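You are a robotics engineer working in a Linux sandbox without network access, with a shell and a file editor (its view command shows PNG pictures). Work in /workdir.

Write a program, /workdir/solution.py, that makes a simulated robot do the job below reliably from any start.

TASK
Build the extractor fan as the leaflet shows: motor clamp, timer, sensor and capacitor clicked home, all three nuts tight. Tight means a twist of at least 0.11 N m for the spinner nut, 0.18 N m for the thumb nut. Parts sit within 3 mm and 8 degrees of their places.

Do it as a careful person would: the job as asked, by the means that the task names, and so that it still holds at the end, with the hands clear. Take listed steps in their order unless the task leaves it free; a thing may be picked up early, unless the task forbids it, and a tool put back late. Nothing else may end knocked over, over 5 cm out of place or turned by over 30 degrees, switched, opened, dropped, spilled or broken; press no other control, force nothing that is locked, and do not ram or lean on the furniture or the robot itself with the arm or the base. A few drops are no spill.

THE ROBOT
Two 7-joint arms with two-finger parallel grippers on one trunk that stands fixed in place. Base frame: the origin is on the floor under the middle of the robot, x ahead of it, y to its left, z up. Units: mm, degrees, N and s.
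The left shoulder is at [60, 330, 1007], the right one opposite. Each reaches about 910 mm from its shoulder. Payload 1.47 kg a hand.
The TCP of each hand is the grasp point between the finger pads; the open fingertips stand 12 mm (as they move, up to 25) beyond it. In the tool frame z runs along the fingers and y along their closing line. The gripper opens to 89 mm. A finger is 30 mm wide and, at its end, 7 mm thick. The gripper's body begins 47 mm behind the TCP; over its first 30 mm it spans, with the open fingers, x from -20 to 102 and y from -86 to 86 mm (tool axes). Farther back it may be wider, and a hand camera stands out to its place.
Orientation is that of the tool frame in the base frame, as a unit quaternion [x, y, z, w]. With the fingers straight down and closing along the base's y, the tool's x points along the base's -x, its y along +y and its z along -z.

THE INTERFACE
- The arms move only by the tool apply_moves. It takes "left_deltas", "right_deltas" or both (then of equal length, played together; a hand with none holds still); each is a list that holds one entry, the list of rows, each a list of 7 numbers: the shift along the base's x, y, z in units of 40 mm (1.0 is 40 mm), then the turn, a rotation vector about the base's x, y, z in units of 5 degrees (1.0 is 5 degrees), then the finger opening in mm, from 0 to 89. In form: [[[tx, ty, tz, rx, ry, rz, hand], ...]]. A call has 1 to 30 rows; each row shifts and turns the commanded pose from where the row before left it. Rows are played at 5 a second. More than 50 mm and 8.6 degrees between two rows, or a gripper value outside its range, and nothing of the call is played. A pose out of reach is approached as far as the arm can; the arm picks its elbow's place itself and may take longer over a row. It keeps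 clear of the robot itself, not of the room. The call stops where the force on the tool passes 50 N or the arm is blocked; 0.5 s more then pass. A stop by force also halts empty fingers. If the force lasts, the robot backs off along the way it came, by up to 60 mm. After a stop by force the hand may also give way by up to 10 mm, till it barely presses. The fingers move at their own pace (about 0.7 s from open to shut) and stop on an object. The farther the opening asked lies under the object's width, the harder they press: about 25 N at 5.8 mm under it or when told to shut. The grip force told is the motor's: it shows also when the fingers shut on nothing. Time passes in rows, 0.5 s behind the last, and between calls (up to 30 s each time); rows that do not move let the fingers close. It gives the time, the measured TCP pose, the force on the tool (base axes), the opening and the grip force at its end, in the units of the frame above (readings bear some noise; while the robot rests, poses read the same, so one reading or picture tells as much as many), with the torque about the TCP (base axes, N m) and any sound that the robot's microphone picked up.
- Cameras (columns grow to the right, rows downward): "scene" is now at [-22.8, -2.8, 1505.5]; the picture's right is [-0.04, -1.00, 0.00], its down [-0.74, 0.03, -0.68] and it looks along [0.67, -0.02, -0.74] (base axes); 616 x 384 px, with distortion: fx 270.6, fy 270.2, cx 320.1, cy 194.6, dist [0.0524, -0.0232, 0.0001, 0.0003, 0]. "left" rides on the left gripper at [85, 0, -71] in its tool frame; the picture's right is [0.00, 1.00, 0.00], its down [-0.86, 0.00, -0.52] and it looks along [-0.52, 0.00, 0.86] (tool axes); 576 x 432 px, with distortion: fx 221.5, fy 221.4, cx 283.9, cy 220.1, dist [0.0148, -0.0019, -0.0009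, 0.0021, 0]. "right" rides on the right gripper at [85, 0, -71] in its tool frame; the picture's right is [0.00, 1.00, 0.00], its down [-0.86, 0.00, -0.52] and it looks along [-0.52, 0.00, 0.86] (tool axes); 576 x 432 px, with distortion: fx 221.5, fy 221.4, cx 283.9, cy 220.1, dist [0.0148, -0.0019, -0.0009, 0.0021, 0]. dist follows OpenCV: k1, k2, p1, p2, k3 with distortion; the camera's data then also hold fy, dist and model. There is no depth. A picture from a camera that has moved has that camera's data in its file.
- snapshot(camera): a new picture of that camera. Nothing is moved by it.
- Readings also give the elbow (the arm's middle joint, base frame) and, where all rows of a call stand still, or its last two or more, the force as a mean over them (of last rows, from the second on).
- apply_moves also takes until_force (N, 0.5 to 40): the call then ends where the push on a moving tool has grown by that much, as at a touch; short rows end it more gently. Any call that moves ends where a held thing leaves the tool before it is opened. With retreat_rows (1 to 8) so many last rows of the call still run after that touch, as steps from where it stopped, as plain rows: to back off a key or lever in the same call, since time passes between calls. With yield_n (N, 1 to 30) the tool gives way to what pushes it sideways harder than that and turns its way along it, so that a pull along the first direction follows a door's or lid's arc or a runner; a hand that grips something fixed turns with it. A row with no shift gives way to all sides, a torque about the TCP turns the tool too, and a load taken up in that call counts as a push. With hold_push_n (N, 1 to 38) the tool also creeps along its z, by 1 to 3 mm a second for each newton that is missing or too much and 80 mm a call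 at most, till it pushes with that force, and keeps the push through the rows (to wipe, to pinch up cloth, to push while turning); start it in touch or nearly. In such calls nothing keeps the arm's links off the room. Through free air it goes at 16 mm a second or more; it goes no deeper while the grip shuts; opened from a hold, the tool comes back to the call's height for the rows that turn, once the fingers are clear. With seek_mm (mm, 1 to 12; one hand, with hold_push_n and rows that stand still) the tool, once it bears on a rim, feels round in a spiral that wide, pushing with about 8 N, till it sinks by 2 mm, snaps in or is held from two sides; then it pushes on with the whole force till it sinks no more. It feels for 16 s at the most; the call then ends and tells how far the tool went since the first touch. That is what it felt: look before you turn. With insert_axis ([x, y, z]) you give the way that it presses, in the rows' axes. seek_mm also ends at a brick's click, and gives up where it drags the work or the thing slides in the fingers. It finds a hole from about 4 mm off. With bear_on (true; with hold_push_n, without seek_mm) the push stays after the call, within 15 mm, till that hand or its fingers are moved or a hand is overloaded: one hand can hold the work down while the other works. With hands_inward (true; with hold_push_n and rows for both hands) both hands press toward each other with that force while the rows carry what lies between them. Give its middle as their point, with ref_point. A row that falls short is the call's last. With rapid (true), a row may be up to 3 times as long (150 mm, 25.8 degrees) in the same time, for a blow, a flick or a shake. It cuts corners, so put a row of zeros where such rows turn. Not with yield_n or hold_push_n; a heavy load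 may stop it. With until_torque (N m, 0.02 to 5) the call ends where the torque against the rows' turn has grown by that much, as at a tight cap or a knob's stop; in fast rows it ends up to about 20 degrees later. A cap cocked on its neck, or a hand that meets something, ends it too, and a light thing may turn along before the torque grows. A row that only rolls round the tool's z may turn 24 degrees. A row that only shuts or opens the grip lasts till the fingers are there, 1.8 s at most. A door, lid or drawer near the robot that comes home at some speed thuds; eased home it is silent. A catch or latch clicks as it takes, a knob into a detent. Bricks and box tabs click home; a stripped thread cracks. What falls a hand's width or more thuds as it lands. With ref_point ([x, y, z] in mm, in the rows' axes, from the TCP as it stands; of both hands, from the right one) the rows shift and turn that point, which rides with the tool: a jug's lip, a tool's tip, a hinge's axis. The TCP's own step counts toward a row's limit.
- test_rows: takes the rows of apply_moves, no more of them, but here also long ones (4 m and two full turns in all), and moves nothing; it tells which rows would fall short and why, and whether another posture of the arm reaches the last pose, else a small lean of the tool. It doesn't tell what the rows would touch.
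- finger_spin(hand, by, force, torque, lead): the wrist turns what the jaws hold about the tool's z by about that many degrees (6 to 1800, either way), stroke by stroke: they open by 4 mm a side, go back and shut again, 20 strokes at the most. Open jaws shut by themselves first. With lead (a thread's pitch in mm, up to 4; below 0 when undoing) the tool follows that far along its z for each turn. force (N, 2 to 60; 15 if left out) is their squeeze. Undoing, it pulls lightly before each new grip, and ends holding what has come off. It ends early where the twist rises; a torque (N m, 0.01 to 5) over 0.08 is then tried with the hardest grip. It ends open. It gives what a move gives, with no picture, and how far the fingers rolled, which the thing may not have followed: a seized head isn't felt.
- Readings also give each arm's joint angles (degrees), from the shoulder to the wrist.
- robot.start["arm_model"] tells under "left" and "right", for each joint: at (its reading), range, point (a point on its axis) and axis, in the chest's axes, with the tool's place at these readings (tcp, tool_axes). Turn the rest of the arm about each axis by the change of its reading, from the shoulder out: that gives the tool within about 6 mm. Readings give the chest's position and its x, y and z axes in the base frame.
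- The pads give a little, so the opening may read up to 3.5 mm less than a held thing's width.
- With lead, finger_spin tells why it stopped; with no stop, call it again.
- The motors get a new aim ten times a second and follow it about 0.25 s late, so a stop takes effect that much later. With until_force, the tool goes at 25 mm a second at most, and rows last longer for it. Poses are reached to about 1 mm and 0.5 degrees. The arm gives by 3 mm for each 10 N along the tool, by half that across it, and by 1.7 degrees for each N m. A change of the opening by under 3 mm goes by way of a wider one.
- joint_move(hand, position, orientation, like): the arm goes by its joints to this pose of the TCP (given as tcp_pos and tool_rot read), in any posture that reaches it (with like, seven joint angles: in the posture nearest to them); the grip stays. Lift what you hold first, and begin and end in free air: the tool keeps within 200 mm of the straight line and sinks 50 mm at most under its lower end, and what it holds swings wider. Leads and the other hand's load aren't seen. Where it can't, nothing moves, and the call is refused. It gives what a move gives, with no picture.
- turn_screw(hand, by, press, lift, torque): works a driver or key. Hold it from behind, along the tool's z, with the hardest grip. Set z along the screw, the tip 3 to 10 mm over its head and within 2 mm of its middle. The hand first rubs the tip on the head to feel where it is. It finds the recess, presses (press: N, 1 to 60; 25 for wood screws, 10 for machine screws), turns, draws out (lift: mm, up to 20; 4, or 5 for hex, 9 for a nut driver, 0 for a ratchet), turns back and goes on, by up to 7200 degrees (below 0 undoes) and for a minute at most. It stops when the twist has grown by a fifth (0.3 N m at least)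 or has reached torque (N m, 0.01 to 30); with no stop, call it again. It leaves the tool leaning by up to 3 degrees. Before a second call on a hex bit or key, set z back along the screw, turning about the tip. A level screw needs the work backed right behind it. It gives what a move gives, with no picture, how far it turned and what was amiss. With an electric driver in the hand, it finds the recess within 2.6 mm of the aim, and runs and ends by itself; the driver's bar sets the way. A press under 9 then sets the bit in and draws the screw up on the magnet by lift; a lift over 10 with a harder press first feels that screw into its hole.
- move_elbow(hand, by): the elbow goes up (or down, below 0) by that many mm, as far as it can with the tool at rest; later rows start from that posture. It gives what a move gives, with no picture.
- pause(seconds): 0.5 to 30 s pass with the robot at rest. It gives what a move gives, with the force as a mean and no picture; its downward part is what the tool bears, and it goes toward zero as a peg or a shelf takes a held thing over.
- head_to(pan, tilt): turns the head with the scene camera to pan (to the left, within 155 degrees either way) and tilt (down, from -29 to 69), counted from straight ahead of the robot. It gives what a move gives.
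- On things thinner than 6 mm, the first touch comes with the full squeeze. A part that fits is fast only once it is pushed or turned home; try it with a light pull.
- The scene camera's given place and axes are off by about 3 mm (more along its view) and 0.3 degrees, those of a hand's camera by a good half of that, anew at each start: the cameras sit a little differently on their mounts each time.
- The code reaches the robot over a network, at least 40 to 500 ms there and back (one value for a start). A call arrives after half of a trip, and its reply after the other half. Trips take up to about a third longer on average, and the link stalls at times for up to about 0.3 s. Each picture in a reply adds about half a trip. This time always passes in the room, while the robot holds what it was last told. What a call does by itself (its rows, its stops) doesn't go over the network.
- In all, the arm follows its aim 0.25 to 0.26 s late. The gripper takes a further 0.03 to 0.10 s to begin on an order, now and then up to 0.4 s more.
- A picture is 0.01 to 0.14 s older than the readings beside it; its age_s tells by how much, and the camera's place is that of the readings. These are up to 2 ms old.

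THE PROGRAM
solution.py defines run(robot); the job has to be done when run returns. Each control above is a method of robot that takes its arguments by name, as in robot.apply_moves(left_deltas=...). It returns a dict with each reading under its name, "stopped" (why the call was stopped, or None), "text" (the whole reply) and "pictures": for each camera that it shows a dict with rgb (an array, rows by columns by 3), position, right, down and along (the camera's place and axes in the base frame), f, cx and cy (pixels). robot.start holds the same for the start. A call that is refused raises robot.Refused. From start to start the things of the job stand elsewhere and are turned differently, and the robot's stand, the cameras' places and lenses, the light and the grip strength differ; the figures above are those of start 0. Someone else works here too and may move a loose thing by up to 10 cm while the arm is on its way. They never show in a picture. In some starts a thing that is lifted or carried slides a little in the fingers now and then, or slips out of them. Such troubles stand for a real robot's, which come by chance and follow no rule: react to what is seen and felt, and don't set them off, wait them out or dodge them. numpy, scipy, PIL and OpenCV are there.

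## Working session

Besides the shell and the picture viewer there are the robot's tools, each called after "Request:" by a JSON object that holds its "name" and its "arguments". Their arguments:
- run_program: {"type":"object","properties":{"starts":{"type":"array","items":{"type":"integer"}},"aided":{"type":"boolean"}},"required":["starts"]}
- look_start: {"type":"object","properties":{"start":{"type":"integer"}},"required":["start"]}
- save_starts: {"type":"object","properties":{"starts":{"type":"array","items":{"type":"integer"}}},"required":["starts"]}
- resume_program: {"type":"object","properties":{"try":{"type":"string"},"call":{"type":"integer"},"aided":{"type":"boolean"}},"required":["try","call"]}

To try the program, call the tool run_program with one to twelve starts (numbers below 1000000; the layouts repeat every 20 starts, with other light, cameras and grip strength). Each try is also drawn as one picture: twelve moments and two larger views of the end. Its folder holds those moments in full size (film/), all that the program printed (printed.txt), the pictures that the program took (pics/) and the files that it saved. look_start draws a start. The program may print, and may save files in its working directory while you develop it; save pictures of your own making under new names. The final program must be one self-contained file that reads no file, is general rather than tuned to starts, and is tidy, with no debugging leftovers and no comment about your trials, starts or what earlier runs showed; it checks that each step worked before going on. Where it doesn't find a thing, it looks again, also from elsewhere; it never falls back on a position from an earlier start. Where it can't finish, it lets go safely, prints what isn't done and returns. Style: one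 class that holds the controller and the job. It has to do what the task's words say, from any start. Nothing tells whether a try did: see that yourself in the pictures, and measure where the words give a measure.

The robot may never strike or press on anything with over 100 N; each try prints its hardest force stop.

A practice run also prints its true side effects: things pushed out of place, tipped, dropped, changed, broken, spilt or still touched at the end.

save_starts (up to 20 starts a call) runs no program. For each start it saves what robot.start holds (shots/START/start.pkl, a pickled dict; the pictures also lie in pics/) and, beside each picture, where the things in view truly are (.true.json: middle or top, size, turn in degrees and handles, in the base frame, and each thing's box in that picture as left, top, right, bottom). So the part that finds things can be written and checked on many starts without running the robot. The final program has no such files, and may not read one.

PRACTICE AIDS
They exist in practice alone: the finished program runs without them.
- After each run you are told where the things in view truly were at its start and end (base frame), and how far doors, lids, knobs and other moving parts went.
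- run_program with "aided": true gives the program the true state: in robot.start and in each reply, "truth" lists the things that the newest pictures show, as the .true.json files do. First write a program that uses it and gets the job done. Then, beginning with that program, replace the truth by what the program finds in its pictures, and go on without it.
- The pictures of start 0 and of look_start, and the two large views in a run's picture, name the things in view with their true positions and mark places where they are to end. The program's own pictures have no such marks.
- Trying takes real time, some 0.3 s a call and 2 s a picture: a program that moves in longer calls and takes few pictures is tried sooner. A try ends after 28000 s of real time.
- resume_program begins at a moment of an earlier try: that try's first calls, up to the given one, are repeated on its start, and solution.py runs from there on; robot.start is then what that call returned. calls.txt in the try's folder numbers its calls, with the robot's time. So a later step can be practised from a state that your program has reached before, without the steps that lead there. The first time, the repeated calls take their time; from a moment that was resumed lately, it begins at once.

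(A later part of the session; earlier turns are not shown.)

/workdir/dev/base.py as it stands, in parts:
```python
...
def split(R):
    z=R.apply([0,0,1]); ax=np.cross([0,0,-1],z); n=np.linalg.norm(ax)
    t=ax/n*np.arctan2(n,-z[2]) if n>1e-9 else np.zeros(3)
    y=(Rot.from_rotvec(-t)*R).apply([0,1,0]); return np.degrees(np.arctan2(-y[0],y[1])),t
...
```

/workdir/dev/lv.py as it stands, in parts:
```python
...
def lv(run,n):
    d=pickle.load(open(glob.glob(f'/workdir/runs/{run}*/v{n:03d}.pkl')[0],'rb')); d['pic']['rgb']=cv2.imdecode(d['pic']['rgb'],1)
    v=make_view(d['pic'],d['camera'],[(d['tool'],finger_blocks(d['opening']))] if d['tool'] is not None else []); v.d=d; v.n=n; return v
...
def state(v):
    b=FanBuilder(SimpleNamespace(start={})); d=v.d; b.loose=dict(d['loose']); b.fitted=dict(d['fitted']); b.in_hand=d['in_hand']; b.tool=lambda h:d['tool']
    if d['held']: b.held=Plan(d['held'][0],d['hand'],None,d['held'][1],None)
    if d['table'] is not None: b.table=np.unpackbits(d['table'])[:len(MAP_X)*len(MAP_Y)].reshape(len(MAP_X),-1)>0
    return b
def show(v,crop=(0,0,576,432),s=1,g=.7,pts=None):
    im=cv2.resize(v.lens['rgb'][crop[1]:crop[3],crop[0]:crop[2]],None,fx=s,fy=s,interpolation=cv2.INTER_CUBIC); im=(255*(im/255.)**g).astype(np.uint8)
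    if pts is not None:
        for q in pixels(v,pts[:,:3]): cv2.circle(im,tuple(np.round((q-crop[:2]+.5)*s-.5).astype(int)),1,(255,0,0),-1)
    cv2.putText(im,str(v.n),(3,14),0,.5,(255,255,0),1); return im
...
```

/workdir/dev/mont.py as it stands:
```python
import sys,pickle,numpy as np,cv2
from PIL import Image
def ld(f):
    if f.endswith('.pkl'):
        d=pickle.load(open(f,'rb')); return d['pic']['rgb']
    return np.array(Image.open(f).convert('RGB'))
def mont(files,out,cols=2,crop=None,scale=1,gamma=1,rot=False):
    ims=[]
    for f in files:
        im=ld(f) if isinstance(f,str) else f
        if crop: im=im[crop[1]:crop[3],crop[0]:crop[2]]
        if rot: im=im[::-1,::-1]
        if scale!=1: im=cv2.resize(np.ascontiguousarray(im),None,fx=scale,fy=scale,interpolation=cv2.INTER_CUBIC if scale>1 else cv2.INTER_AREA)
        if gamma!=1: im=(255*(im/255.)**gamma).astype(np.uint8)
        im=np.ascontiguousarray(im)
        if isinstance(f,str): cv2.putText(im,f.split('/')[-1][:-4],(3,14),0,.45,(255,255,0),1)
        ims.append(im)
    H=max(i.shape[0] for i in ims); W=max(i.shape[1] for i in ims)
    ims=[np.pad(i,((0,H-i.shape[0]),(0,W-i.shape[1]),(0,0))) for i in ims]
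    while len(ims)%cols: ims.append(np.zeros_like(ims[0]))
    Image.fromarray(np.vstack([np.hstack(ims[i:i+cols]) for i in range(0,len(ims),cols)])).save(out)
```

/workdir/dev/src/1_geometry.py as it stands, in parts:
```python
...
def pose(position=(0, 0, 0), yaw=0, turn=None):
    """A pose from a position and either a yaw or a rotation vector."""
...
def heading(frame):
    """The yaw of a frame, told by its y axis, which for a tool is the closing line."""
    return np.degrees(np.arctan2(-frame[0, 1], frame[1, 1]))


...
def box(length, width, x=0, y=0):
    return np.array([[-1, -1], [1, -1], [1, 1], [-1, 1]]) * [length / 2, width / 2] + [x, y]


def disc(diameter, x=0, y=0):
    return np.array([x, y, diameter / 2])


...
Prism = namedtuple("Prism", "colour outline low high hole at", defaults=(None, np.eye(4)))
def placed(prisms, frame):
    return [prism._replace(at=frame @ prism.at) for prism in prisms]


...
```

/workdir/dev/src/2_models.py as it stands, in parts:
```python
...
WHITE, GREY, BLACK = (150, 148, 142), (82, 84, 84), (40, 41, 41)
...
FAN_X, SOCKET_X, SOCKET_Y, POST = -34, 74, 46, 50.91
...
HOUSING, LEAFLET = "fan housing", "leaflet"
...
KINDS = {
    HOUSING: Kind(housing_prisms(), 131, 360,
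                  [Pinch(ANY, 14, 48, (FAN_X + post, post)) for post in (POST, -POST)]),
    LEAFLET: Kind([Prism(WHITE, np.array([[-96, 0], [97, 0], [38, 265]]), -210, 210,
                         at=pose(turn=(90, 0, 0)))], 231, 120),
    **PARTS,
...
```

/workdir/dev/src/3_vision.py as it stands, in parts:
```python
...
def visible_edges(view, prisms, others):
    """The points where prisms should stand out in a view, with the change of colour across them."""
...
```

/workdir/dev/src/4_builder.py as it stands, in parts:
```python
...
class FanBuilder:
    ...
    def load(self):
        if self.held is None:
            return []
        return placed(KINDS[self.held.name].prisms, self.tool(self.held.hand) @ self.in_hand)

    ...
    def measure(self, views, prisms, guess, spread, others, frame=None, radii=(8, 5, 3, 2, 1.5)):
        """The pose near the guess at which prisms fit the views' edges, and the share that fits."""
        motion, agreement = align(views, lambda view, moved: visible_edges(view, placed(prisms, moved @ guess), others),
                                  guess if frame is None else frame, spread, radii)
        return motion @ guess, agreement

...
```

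View /workdir/dev/t.png

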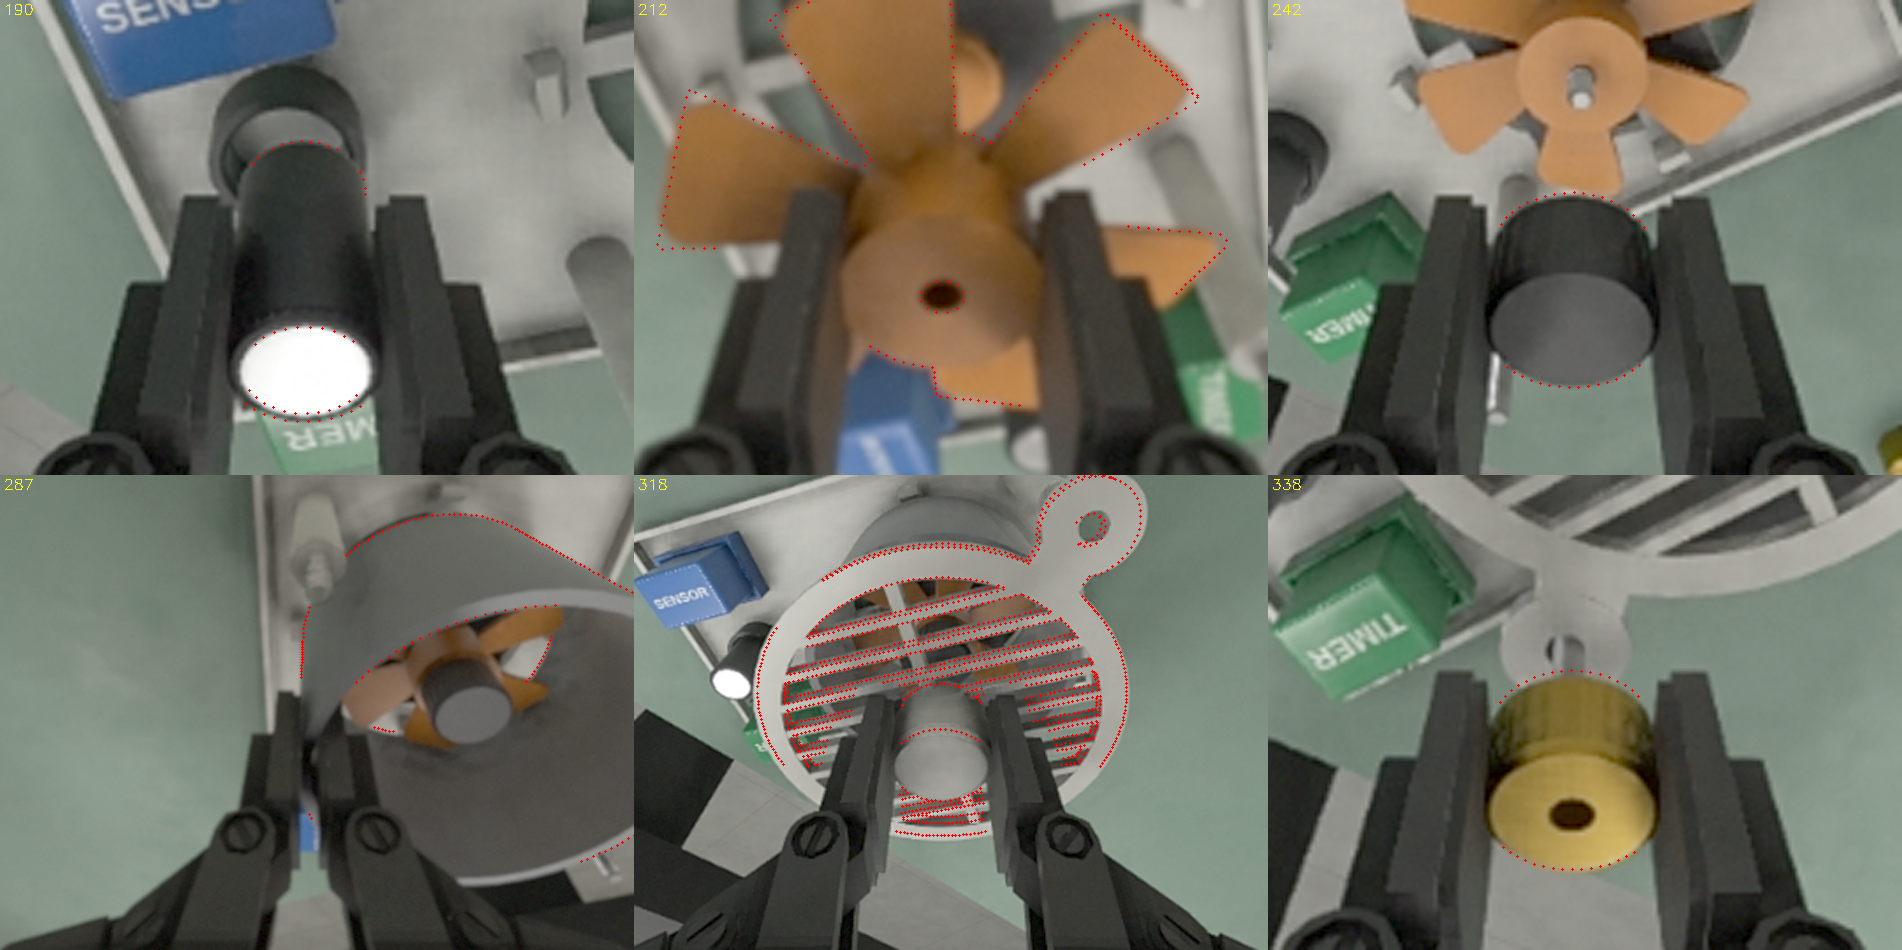

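```bash
cd /workdir; cat > /tmp/a.py <<'E'
exec(open('/workdir/dev/lv.py').read().split("if __name__")[0])
run='012_start44'
def grille(D=117,d=101,t=5,bw=2.5,bt=5,b0=0,kn=29,kh=22,ear=24,hole=7.8,cw=3,ct=5):
    prisms = [Prism(WHITE, disc(D), 0, t, disc(d)), Prism(WHITE, disc(kn), 0, kh),Prism(WHITE, box(cw,104), 0, ct)]
    prisms += [Prism(WHITE, box(2 * np.sqrt(52 ** 2 - y * y), bw, 0, y), b0, bt) for y in range(-40, 41, 10)]
    for e in (POST, -POST):
        prisms += [Prism(WHITE, disc(ear, e, e), 0, t, disc(hole, e, e)), Prism(WHITE, box(14, 15.7, np.sign(e) * 59), 0, t, at=pose(yaw=45))]
    return prisms
V=[]
for n in (308,312,315,318):
    v=lv(run,n); b=state(v); V.append((v,b,b.loose['grille'] if v.d['in_hand'] is None else v.d['tool']@v.d['in_hand'],[] if n<315 else b.prisms(HOUSING)))
def score(P): return [b.measure([v],P,F,(2,2,0,0,0,2),O,radii=(3,2,1.5))[1] for v,b,F,O in V]
p=dict(D=117,d=101,t=5,bw=2.5,bt=5,b0=0,kn=29,kh=22,ear=24,hole=7.8,cw=3,ct=5); print(np.round(score(KINDS['grille'].prisms),2)); best=np.mean(score(grille(**p))); print(best)
for st in (1,.5):
  for k in p:
    for sg in (1,-1):
        while True:
            q=dict(p); q[k]+=sg*st
            if q[k]<0: break
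            sc=np.mean(score(grille(**q)))
            if sc>best+.001: best,p=sc,q
            else: break
  print(p,np.round(score(grille(**p)),2))
V=[]
for r,n in (('012_start40',199),('012_start41',197),(run,277),(run,281),(run,284),(run,287)):
    try: v=lv(r,n)
    except: continue
    b=state(v); V.append((v,b,b.loose['duct ring'] if v.d['in_hand'] is None else v.d['tool']@v.d['in_hand'],[] if v.d['in_hand'] is None else b.prisms(HOUSING)))
    print(n,v.lens['rgb'].shape)
def ring(D=107,d=100,h=70,c=115): return [Prism(GREY,disc(D),0,h-.2,disc(d)),Prism((c,c,c),disc(D),h-.2,h,disc(d))]
p=dict(D=107,d=100,h=70); best=np.mean(score(ring(**p))); print(best)
for st in (1,.5):
  for k in p:
    for sg in (1,-1):
        while True:
            q=dict(p); q[k]+=sg*st; sc=np.mean(score(ring(**q)))
            if sc>best+.001: best,p=sc,q
            else: break
  print(p,np.round(score(ring(**p)),2))
for c in (95,105,125,140): print(c,np.round(score(ring(c=c,**p)),2))
E
time python3 /tmp/a.py
```

```text
[0.8  0.41 0.41 0.41]
0.7325679582280819
{'D': 117, 'd': 101, 't': 5, 'bw': 2.5, 'bt': 5, 'b0': 0, 'kn': 30, 'kh': 21, 'ear': 24, 'hole': 7.8, 'cw': 4, 'ct': 5} [0.79 0.77 0.75 0.74]
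{'D': 117, 'd': 100.5, 't': 5.5, 'bw': 3.0, 'bt': 4.5, 'b0': 0.5, 'kn': 30, 'kh': 21, 'ear': 24, 'hole': 7.8, 'cw': 4, 'ct': 5} [0.77 0.84 0.85 0.84]
199 (432, 576, 3)
197 (432, 576, 3)
277 (432, 576, 3)
281 (432, 576, 3)
284 (432, 576, 3)
287 (432, 576, 3)
0.7165899240508512
{'D': 108, 'd': 101, 'h': 70} [0.85 0.83 0.86 0.81 0.83 0.7 ]
{'D': 108, 'd': 100.5, 'h': 70} [0.85 0.8  0.86 0.8  0.88 0.77]
95 [0.85 0.8  0.86 0.81 0.87 0.77]
105 [0.85 0.8  0.86 0.81 0.87 0.76]
125 [0.85 0.8  0.86 0.8  0.88 0.77]
140 [0.85 0.79 0.86 0.8  0.87 0.77]
real	1m2.004s
user	1m0.659s
sys	0m0.127s
```

```bash
cd /workdir; cat > /tmp/b.py <<'E'
exec(open('/workdir/dev/lv.py').read().split("if __name__")[0])
run='012_start44'
for n in (366,369,375,382,385):
    v=lv(run,n); b=state(v); H=b.loose[HOUSING]; P=KINDS[HOUSING].prisms; O=b.load()+b.prisms(HOUSING)[len(P):]
    out=[]
    for s in ((0,0),(4,0),(-4,0),(0,4),(0,-4)):
        G,a=b.measure([v],P,H@pose((*s,0)),(4,4,0,0,0,2),O); out.append('%s %.1f %.2f'%(G[:2,3].round(1),heading(G),a))
    print(n,H[:2,3].round(1),' | '.join(out))
v=lv(run,369); b=state(v); H=b.loose[HOUSING];O=b.load()+b.prisms(HOUSING)[len(P):]; L,ch=visible_edges(v,placed(P,H),O); mont([show(v,(0,0,576,400),2,.8,L)],'/workdir/dev/t.png',1)
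E
python3 /tmp/b.py
```

```text
366 [574.9   7.7] [570.7  10.8] 149.0 0.57 | [570.7  10.8] 149.0 0.56 | [570.7  10.8] 149.0 0.58 | [570.7  10.8] 149.0 0.57 | [570.7  10.8] 149.0 0.57
369 [570.7  10.8] [571.   10.7] 149.0 0.56 | [571.   10.7] 149.0 0.57 | [571.   10.7] 148.9 0.56 | [571.   10.7] 149.0 0.55 | [571.   10.7] 148.9 0.57
375 [570.9  10.7] [569.2  11. ] 149.1 0.54 | [569.2  11. ] 149.1 0.53 | [569.2  11. ] 149.1 0.54 | [569.2  11. ] 149.1 0.53 | [569.2  11. ] 149.1 0.53
382 [569.2  11. ] [568.2  11.2] 149.0 0.55 | [568.2  11.2] 149.0 0.55 | [568.4  11.1] 149.0 0.54 | [568.3  11.2] 149.0 0.54 | [568.3  11.2] 149.0 0.54
385 [568.1  11.2] [570.2   8.8] 149.1 0.69 | [570.2   8.8] 149.1 0.69 | [570.2   8.8] 149.1 0.69 | [570.2   8.8] 149.1 0.70 | [570.2   8.8] 149.1 0.70
```

View /workdir/dev/t.png

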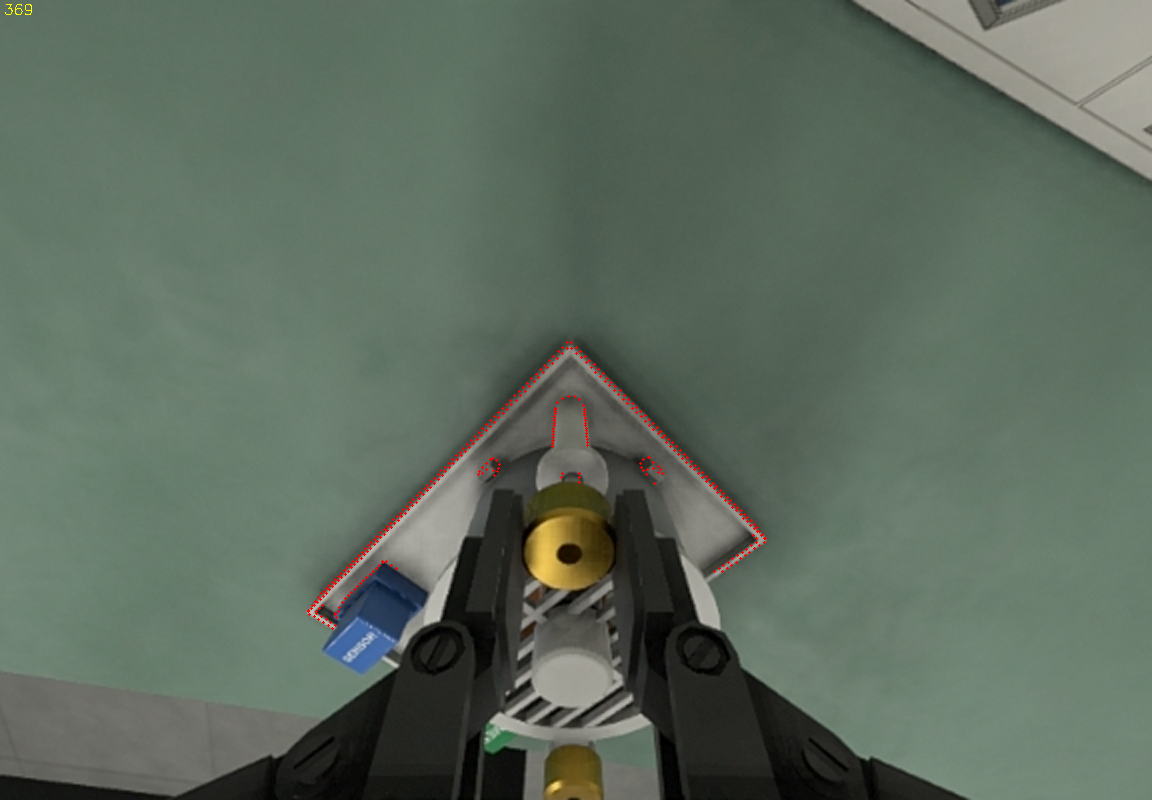

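```bash
cd /workdir/dev; wc -l src/*.py hooks.py; cat mk.sh; cat src/1_geometry.py src/2_models.py
```

```text
  158 src/1_geometry.py
  164 src/2_models.py
  260 src/3_vision.py
  622 src/4_builder.py
   91 hooks.py
 1295 total
#!/bin/bash
cd /workdir/dev; cat src/[1-9]_*.py > ../solution.py
[ "$1" = final ] || cat hooks.py >> ../solution.py
python3 -m py_compile ../solution.py && wc -l ../solution.py
"""Builds the extractor fan from the parts on the table, in the leaflet's order.

Every thing is modelled by a few prisms. The models are found in the pictures by colour and
shape, measured on their edges, and used to plan grasps that are in reach and clear of the
rest. Poses are 4 x 4 matrices; units are mm, degrees, N and N m.
"""
from collections import namedtuple
from functools import lru_cache
from itertools import product
from types import SimpleNamespace

import cv2
import numpy as np
from numpy.linalg import inv, norm
from scipy.spatial.transform import Rotation


# ---------------------------------------------------------------- poses and shapes

def pose(position=(0, 0, 0), yaw=0, turn=None):
    """A pose from a position and either a yaw or a rotation vector."""
    matrix = np.eye(4)
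    vector = np.array([0, 0, yaw] if turn is None else turn, float)
    matrix[:3, :3] = Rotation.from_rotvec(vector, degrees=True).as_matrix()
    matrix[:3, 3] = position
    return matrix


def carried(frame, points):
    return points @ frame[:3, :3].T + frame[:3, 3]


def raised(frame, height):
    return pose((0, 0, height)) @ frame


def turn_between(start, goal):
    return Rotation.from_matrix(goal[:3, :3] @ start[:3, :3].T).as_rotvec(degrees=True)


def wrapped(angle, period=360):
    return (angle + period / 2) % period - period / 2


def heading(frame):
    """The yaw of a frame, told by its y axis, which for a tool is the closing line."""
    return np.degrees(np.arctan2(-frame[0, 1], frame[1, 1]))


def upright(frame, height):
    """The frame stood level at a height."""
    return pose((*frame[:2, 3], height), heading(frame))


def box(length, width, x=0, y=0):
    return np.array([[-1, -1], [1, -1], [1, 1], [-1, 1]]) * [length / 2, width / 2] + [x, y]


def disc(diameter, x=0, y=0):
    return np.array([x, y, diameter / 2])


# A prism from z = low to high in the frame `at`; outline and hole are discs or convex polygons.
Prism = namedtuple("Prism", "colour outline low high hole at", defaults=(None, np.eye(4)))


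def placed(prisms, frame):
    return [prism._replace(at=frame @ prism.at) for prism in prisms]


def corners(prism):
    shape = prism.outline if prism.outline.ndim == 2 else box(*[2 * prism.outline[2]] * 2, *prism.outline[:2])
    return carried(prism.at, np.array([(x, y, z) for x, y in shape for z in (prism.low, prism.high)]))


def side_normals(polygon):
    sides = np.diff(polygon, axis=0, append=polygon[:1])
    return sides[:, ::-1] * (1, -1) / np.hypot(*sides.T)[:, None]


def outside(shape, points):
    """How far points lie outside a flat shape (below zero: inside)."""
    if shape.ndim == 1:
        return np.hypot(points[:, 0] - shape[0], points[:, 1] - shape[1]) - shape[2]
    normals = side_normals(shape)
    return (points[:, :2] @ normals.T - (shape * normals).sum(1)).max(1)


def distances(prism, points):
    local = carried(inv(prism.at), points)
    aside = outside(prism.outline, local)
    if prism.hole is not None:
        aside = np.maximum(aside, -outside(prism.hole, local))
    beyond = np.maximum(local[:, 2] - prism.high, prism.low - local[:, 2])
    return np.hypot(np.maximum(aside, 0), np.maximum(beyond, 0))


def crossing(shape, eye, rays):
    """Where rays enter and leave the endless column over a flat shape."""
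    if shape.ndim == 1:
        start = eye[:2] - shape[:2]
        a, b = rays[:, 0] ** 2 + rays[:, 1] ** 2 + 1e-12, rays[:, :2] @ start
        square = b * b - a * (start @ start - shape[2] ** 2)
        root = np.sqrt(np.maximum(square, 0))
        return np.where(square > 0, (-b - root) / a, np.inf), (root - b) / a
    normals = side_normals(shape)
    slope = normals @ rays[:, :2].T + 1e-12
    steps = ((shape - eye[:2]) * normals).sum(1)[:, None] / slope
    return np.where(slope < 0, steps, -np.inf).max(0), np.where(slope > 0, steps, np.inf).min(0)


def cast(prisms, eye, rays):
    """For each ray: the depth of its first hit, the prism hit (or -1), and if on an end face."""
    depth, index = np.full(len(rays), np.inf), np.full(len(rays), -1)
    on_end = np.zeros(len(rays), bool)
    for number, prism in enumerate(prisms):
        start, ways = (eye - prism.at[:3, 3]) @ prism.at[:3, :3], rays @ prism.at[:3, :3]
        ends = (np.array([[prism.low], [prism.high]]) - start[2]) / (ways[:, 2] + 1e-12)
        enter, leave = crossing(prism.outline, start, ways)
        enter, leave = np.maximum(enter, ends.min(0)), np.minimum(leave, ends.max(0))
        if prism.hole is not None:
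            gap_start, gap_end = crossing(prism.hole, start, ways)
            enter = np.where((enter >= gap_start) & (enter < gap_end), gap_end, enter)
        hit = (enter < leave) & (enter > 0) & (enter < depth)
        depth[hit], index[hit], on_end[hit] = enter[hit], number, (enter == ends.min(0))[hit]
    return depth, index, on_end


def along(start, end, spacing):
    """Points spread over a line, each with the line's direction."""
    start, end = np.array(start, float), np.array(end, float)
    count = max(1, int(norm(end - start) / spacing))
    points = start + (end - start) * (np.arange(count)[:, None] + 0.5) / count
    return np.hstack([points, 0 * points + (end - start) / norm(end - start)])


def contour(prism, eye, spacing):
    """Points on all edges of a prism, and on its silhouette for that eye, with their directions."""
    lines, levels = [], (prism.low, prism.high)
    for shape in (prism.outline, prism.hole):
        if shape is None:
            continue
        if shape.ndim == 2:
            uprights = shape
            for (start, end), z in product(zip(shape, np.roll(shape, -1, 0)), levels):
                lines.append(along((*start, z), (*end, z), spacing))
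        else:
            angles = np.linspace(0, 2 * np.pi, max(12, int(2 * np.pi * shape[2] / spacing)), False)
            ring = np.c_[np.cos(angles), np.sin(angles), 0 * angles]
            lines += [np.c_[ring * shape[2] + (*shape[:2], z), np.cross((0, 0, 1), ring)] for z in levels]
            x, y = carried(inv(prism.at), eye)[:2] - shape[:2]
            angles = np.arctan2(y, x) + np.array([1, -1]) * np.arccos(min(1, shape[2] / np.hypot(x, y)))
            uprights = shape[:2] + shape[2] * np.c_[np.cos(angles), np.sin(angles)]
        lines += [along((*foot, prism.low), (*foot, prism.high), spacing) for foot in uprights]
    lines = np.vstack(lines)
    return np.c_[carried(prism.at, lines[:, :3]), lines[:, 3:] @ prism.at[:3, :3].T]


# ---------------------------------------------------------------- the fan and its parts

TABLE = np.array([78.0, 98, 84])
WHITE, GREY, BLACK = (150, 148, 142), (82, 84, 84), (40, 41, 41)
IRON, STEEL, BRASS, COPPER = (59, 60, 58), (111, 110, 105), (107, 87, 30), (115, 68, 34)
BLUE, GREEN, ORANGE, BORE = (54, 85, 139), (50, 109, 68), (171, 98, 38), (40, 20, 5)
FAN_X, SOCKET_X, SOCKET_Y, POST = -34, 74, 46, 50.91


def housing_prisms():
    prisms = [Prism(WHITE, box(216, 148), 0, 14, box(210, 142)),
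              Prism(WHITE, box(214, 146), 0, 6, disc(100, FAN_X)),
              Prism(WHITE, box(47, 47, FAN_X), 6, 18, box(42, 42, FAN_X)),
              Prism(BLACK, disc(29, SOCKET_X), 6, 18, disc(23, SOCKET_X))]
    prisms += [Prism(WHITE, box(*size, FAN_X), 0, 6) for size in ((104, 8), (8, 104), (56, 56))]
    prisms += [Prism(WHITE, box(5, 10, 58.5), 6, 18, at=pose((FAN_X, 0, 0), yaw)) for yaw in range(0, 360, 90)]
    for colour, side in ((GREEN, 1), (BLUE, -1)):
        socket, post = (SOCKET_X, side * SOCKET_Y), (FAN_X + side * POST, side * POST)
        prisms += [Prism(colour, box(41, 33, *socket), 6, 18, box(35, 27, *socket)),
                   Prism(WHITE, disc(14, *post), 6, 76), Prism(STEEL, disc(6, *post), 76, 94)]
    return prisms


def impeller_prisms():
    blade = np.array([[12, -5.6], [43.5, -13], [43.5, 13], [12, 5.6]])
    pitch = pose(turn=(19.4, 0, 0))
    return [Prism(ORANGE, disc(30), 0, 21.7), Prism(BORE, disc(6.3), 0.1, 21.8)] + [
        Prism(ORANGE, blade, -1, 1, at=pose((0, 0, 5.5), yaw) @ pitch) for yaw in range(0, 360, 60)]


def grille_prisms():
    prisms = [Prism(WHITE, disc(117), 0, 3, disc(101)), Prism(WHITE, disc(29), 0, 21)]
    prisms += [Prism(WHITE, box(2 * np.sqrt(52 ** 2 - y * y), 2.5, 0, y), 0, 3) for y in range(-40, 41, 10)]
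    for ear in (POST, -POST):
        prisms += [Prism(WHITE, disc(24, ear, ear), 0, 3, disc(7.8, ear, ear)),
                   Prism(WHITE, box(14, 15.7, np.sign(ear) * 59), 0, 3, at=pose(yaw=45))]
    return prisms


# A way to pinch a thing: the closing line's directions in its frame, the width met, the height
# of the fingertips, the pinched point, and that point's offset along the closing line.
Pinch = namedtuple("Pinch", "directions width height point offset", defaults=((0, 0), 0))
# period: the turn after which the thing looks the same; seat: its place in the housing;
# entry: how far over the seat it has to be lined up; thread: how far over it a nut comes to rest.
Kind = namedtuple("Kind", "prisms radius period pinches seat entry clicks thread torque",
                  defaults=((), None, 0, False, 0, 0))
ROUND = 15
ANY, SQUARE = range(0, 360, ROUND), range(0, 360, 90)
MODULE_PINCHES = [Pinch((0, 180), 26, 19), Pinch((90, 270), 34, 19)]
HOUSING, LEAFLET = "fan housing", "leaflet"

PARTS = {
    "motor": Kind([Prism(IRON, box(39.2, 39.2), 0.4, 21.6), Prism(COPPER, disc(24.5), 22, 27.5),
                   Prism(STEEL, disc(5.8), 28, 59.6)],
                  29, 90, [Pinch(SQUARE, 40, 13)], (FAN_X, 0, 6), 12),
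    "motor clamp": Kind([Prism(BLACK, box(55, 55), 0, 26, disc(26))],
                        39, 90, [Pinch(SQUARE, 54.5, 8)], (FAN_X, 0, 6), 12, True),
    "timer": Kind([Prism(GREEN, box(32.8, 24.8), 0.6, 35.4)],
                  22, 180, MODULE_PINCHES, (SOCKET_X, SOCKET_Y, 6), 12, True),
    "sensor": Kind([Prism(BLUE, box(32.8, 24.8), 0.6, 35.4)],
                   22, 180, MODULE_PINCHES, (SOCKET_X, -SOCKET_Y, 6), 12, True),
    "capacitor": Kind([Prism(BLACK, disc(21.8), 0.4, 39.5), Prism(WHITE, disc(17), 30, 40)],
                      11, ROUND, [Pinch(ANY, 22, 20)], (SOCKET_X, 0, 6), 12, True),
    "impeller": Kind(impeller_prisms(), 45, 60, [Pinch(ANY, 30, 14)], (FAN_X, 0, 34), 32),
    "spinner nut": Kind([Prism(BLACK, disc(25.8), 0.5, 15.5)],
                        13, ROUND, [Pinch(ANY, 25.5, 3)], (FAN_X, 0, 56), 10, False, 6, 0.15),
    "duct ring": Kind([Prism(GREY, disc(107), 0, 70, disc(100))], 54, ROUND,
                      [Pinch(ANY, 5.5, 50, offset=offset) for offset in (50.85, -50.85)], (FAN_X, 0, 6), 12),
    "grille": Kind(grille_prisms(), 84, 180, [Pinch(ANY, 29.7, 7)], (FAN_X, 0, 76), 18),
    **{name: Kind([Prism(BRASS, disc(26), 0.5, 15.5)], 13, ROUND, [Pinch(ANY, 26, 3)],
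                  (FAN_X + post, post, 79), 15, False, 8, 0.23)
       for name, post in (("first thumb nut", POST), ("second thumb nut", -POST))},
}
KINDS = {
    HOUSING: Kind(housing_prisms(), 131, 360,
                  [Pinch(ANY, 14, 48, (FAN_X + post, post)) for post in (POST, -POST)]),
    LEAFLET: Kind([Prism(WHITE, np.array([[-96, 0], [97, 0], [38, 265]]), -210, 210,
                         at=pose(turn=(90, 0, 0)))], 231, 120),
    **PARTS,
}


# ---------------------------------------------------------------- the arms and hands

SHOULDERS = {"left": np.array([60.0, 330, 1007]), "right": np.array([60.0, -330, 1007])}
FINGERS_DOWN = pose(turn=(0, 180, 0))
CAMERA_MOUNT = np.array([[0, -0.8559, -0.5172, 85], [1, 0, 0, 0], [0, -0.5172, 0.8559, -71], [0, 0, 0, 1]])
WRIST_BACK, WRIST_ASIDE, FULL_STRETCH = 247, 76, 640


def tool_pose(position, yaw, lean=0):
    """Fingers down, closing along y turned by yaw, and leaning towards the camera's side."""
    return pose(position, yaw) @ pose(turn=(0, lean, 0)) @ FINGERS_DOWN


def fingertip(opening):
    """How far the fingertips stand beyond the TCP."""
    return np.sqrt(55 ** 2 - (opening / 2 - 9) ** 2) - 30


def bearing(hand, position):
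    x, y = position[:2] - SHOULDERS[hand][:2]
    return np.degrees(np.arctan2(y, x))


def roll(hand, tool):
    """The tool's yaw against the arm: the last joint is in the middle of its range at 180."""
    return (heading(tool) - bearing(hand, tool[:3, 3])) % 360


def stretch(hand, tool):
    """The distance from the shoulder to the wrist joint."""
    way = SHOULDERS[hand] - carried(tool, np.array([0, 0, -WRIST_BACK]))
    x, y, z = way @ tool[:3, :3]
    return np.hypot(np.hypot(x, y) - WRIST_ASIDE, z)


def finger_blocks(opening):
    """The lowest and highest corners of blocks that enclose the fingers and their links."""
    steps = ((15.5, 0, 7.5, 37, 0), (15.5, 0, 11.5, 45, 17), (18, 0, 20, 60, 34), (18, 10, 41, 68, 47))
    half, tip = opening / 2, fingertip(opening)
    return [((-x, side * (half + inner), tip - back), (x, side * (half + outer), tip - front))
            for side in (1, -1) for x, inner, outer, back, front in steps]


BODY_BLOCKS = [((-20, -65, -77), (20, 65, -47)), ((-38, -65, -140), (38, 65, -72)),
               ((20, -32, -110), (105, 32, -47)), ((-55, -55, -300), (55, 55, -140))]


@lru_cache(None)
def hand_surface(opening):
    """Points spread over the hand, in the tool frame."""
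    points = []
    for blocks, spacing in ((finger_blocks(opening), 8), (BODY_BLOCKS[:3], 12), (BODY_BLOCKS[3:], 30)):
        for low, high in blocks:
            axes = [np.linspace(a, b, int(abs(b - a) / spacing) + 2) for a, b in zip(low, high)]
            grid = np.array(list(product(*axes)))
            points.append(grid[(np.isclose(grid, low) | np.isclose(grid, high)).any(1)])
    return np.vstack(points)


def pad_edges(opening):
    """The sharp edges of the fingers, as points, directions and ways out of the finger."""
    edges = (((-14.41, 0.05, -5.7), (-14.41, 0.05, -31.7), (0, -1, 0)),
             ((10.4, 0.05, -1.69), (-10.4, 0.05, -1.69), (0, -1, 0)),
             ((15.95, 6.93, -4.85), (15.95, 6.93, -16.85), (0, 1, 0)),
             ((15.95, 3.2, -2.85), (15.95, 5.6, -2.85), (0, 0, 1)),
             ((8.01, 13.84, -21), (8.01, 13.84, -33), (0, 1, 0)))
    lines = []
    for start, end, out in edges:
        line = along(start, end, min(1.6, norm(np.subtract(end, start)) / 5))
        line[:, :3] += (0, opening / 2, fingertip(opening))
        lines.append(np.c_[line, np.tile(out, (len(line), 1))])
    lines = np.vstack(lines)
    return np.vstack([lines, lines * np.tile((1, -1, 1), 3)])


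def grasp_pose(pinch, direction, lean):
    """The tool in the thing's frame; the lowest corner of the fingertips keeps its height."""
    lift = 8 * np.cos(np.radians(lean)) + 15 * np.sin(np.radians(abs(lean)))
    middle = pose((*pinch.point, pinch.height + lift), direction) @ tool_pose((0, pinch.offset, 0), 0, lean)
    return middle @ pose((0, 0, 8 - fingertip(pinch.width)))
```

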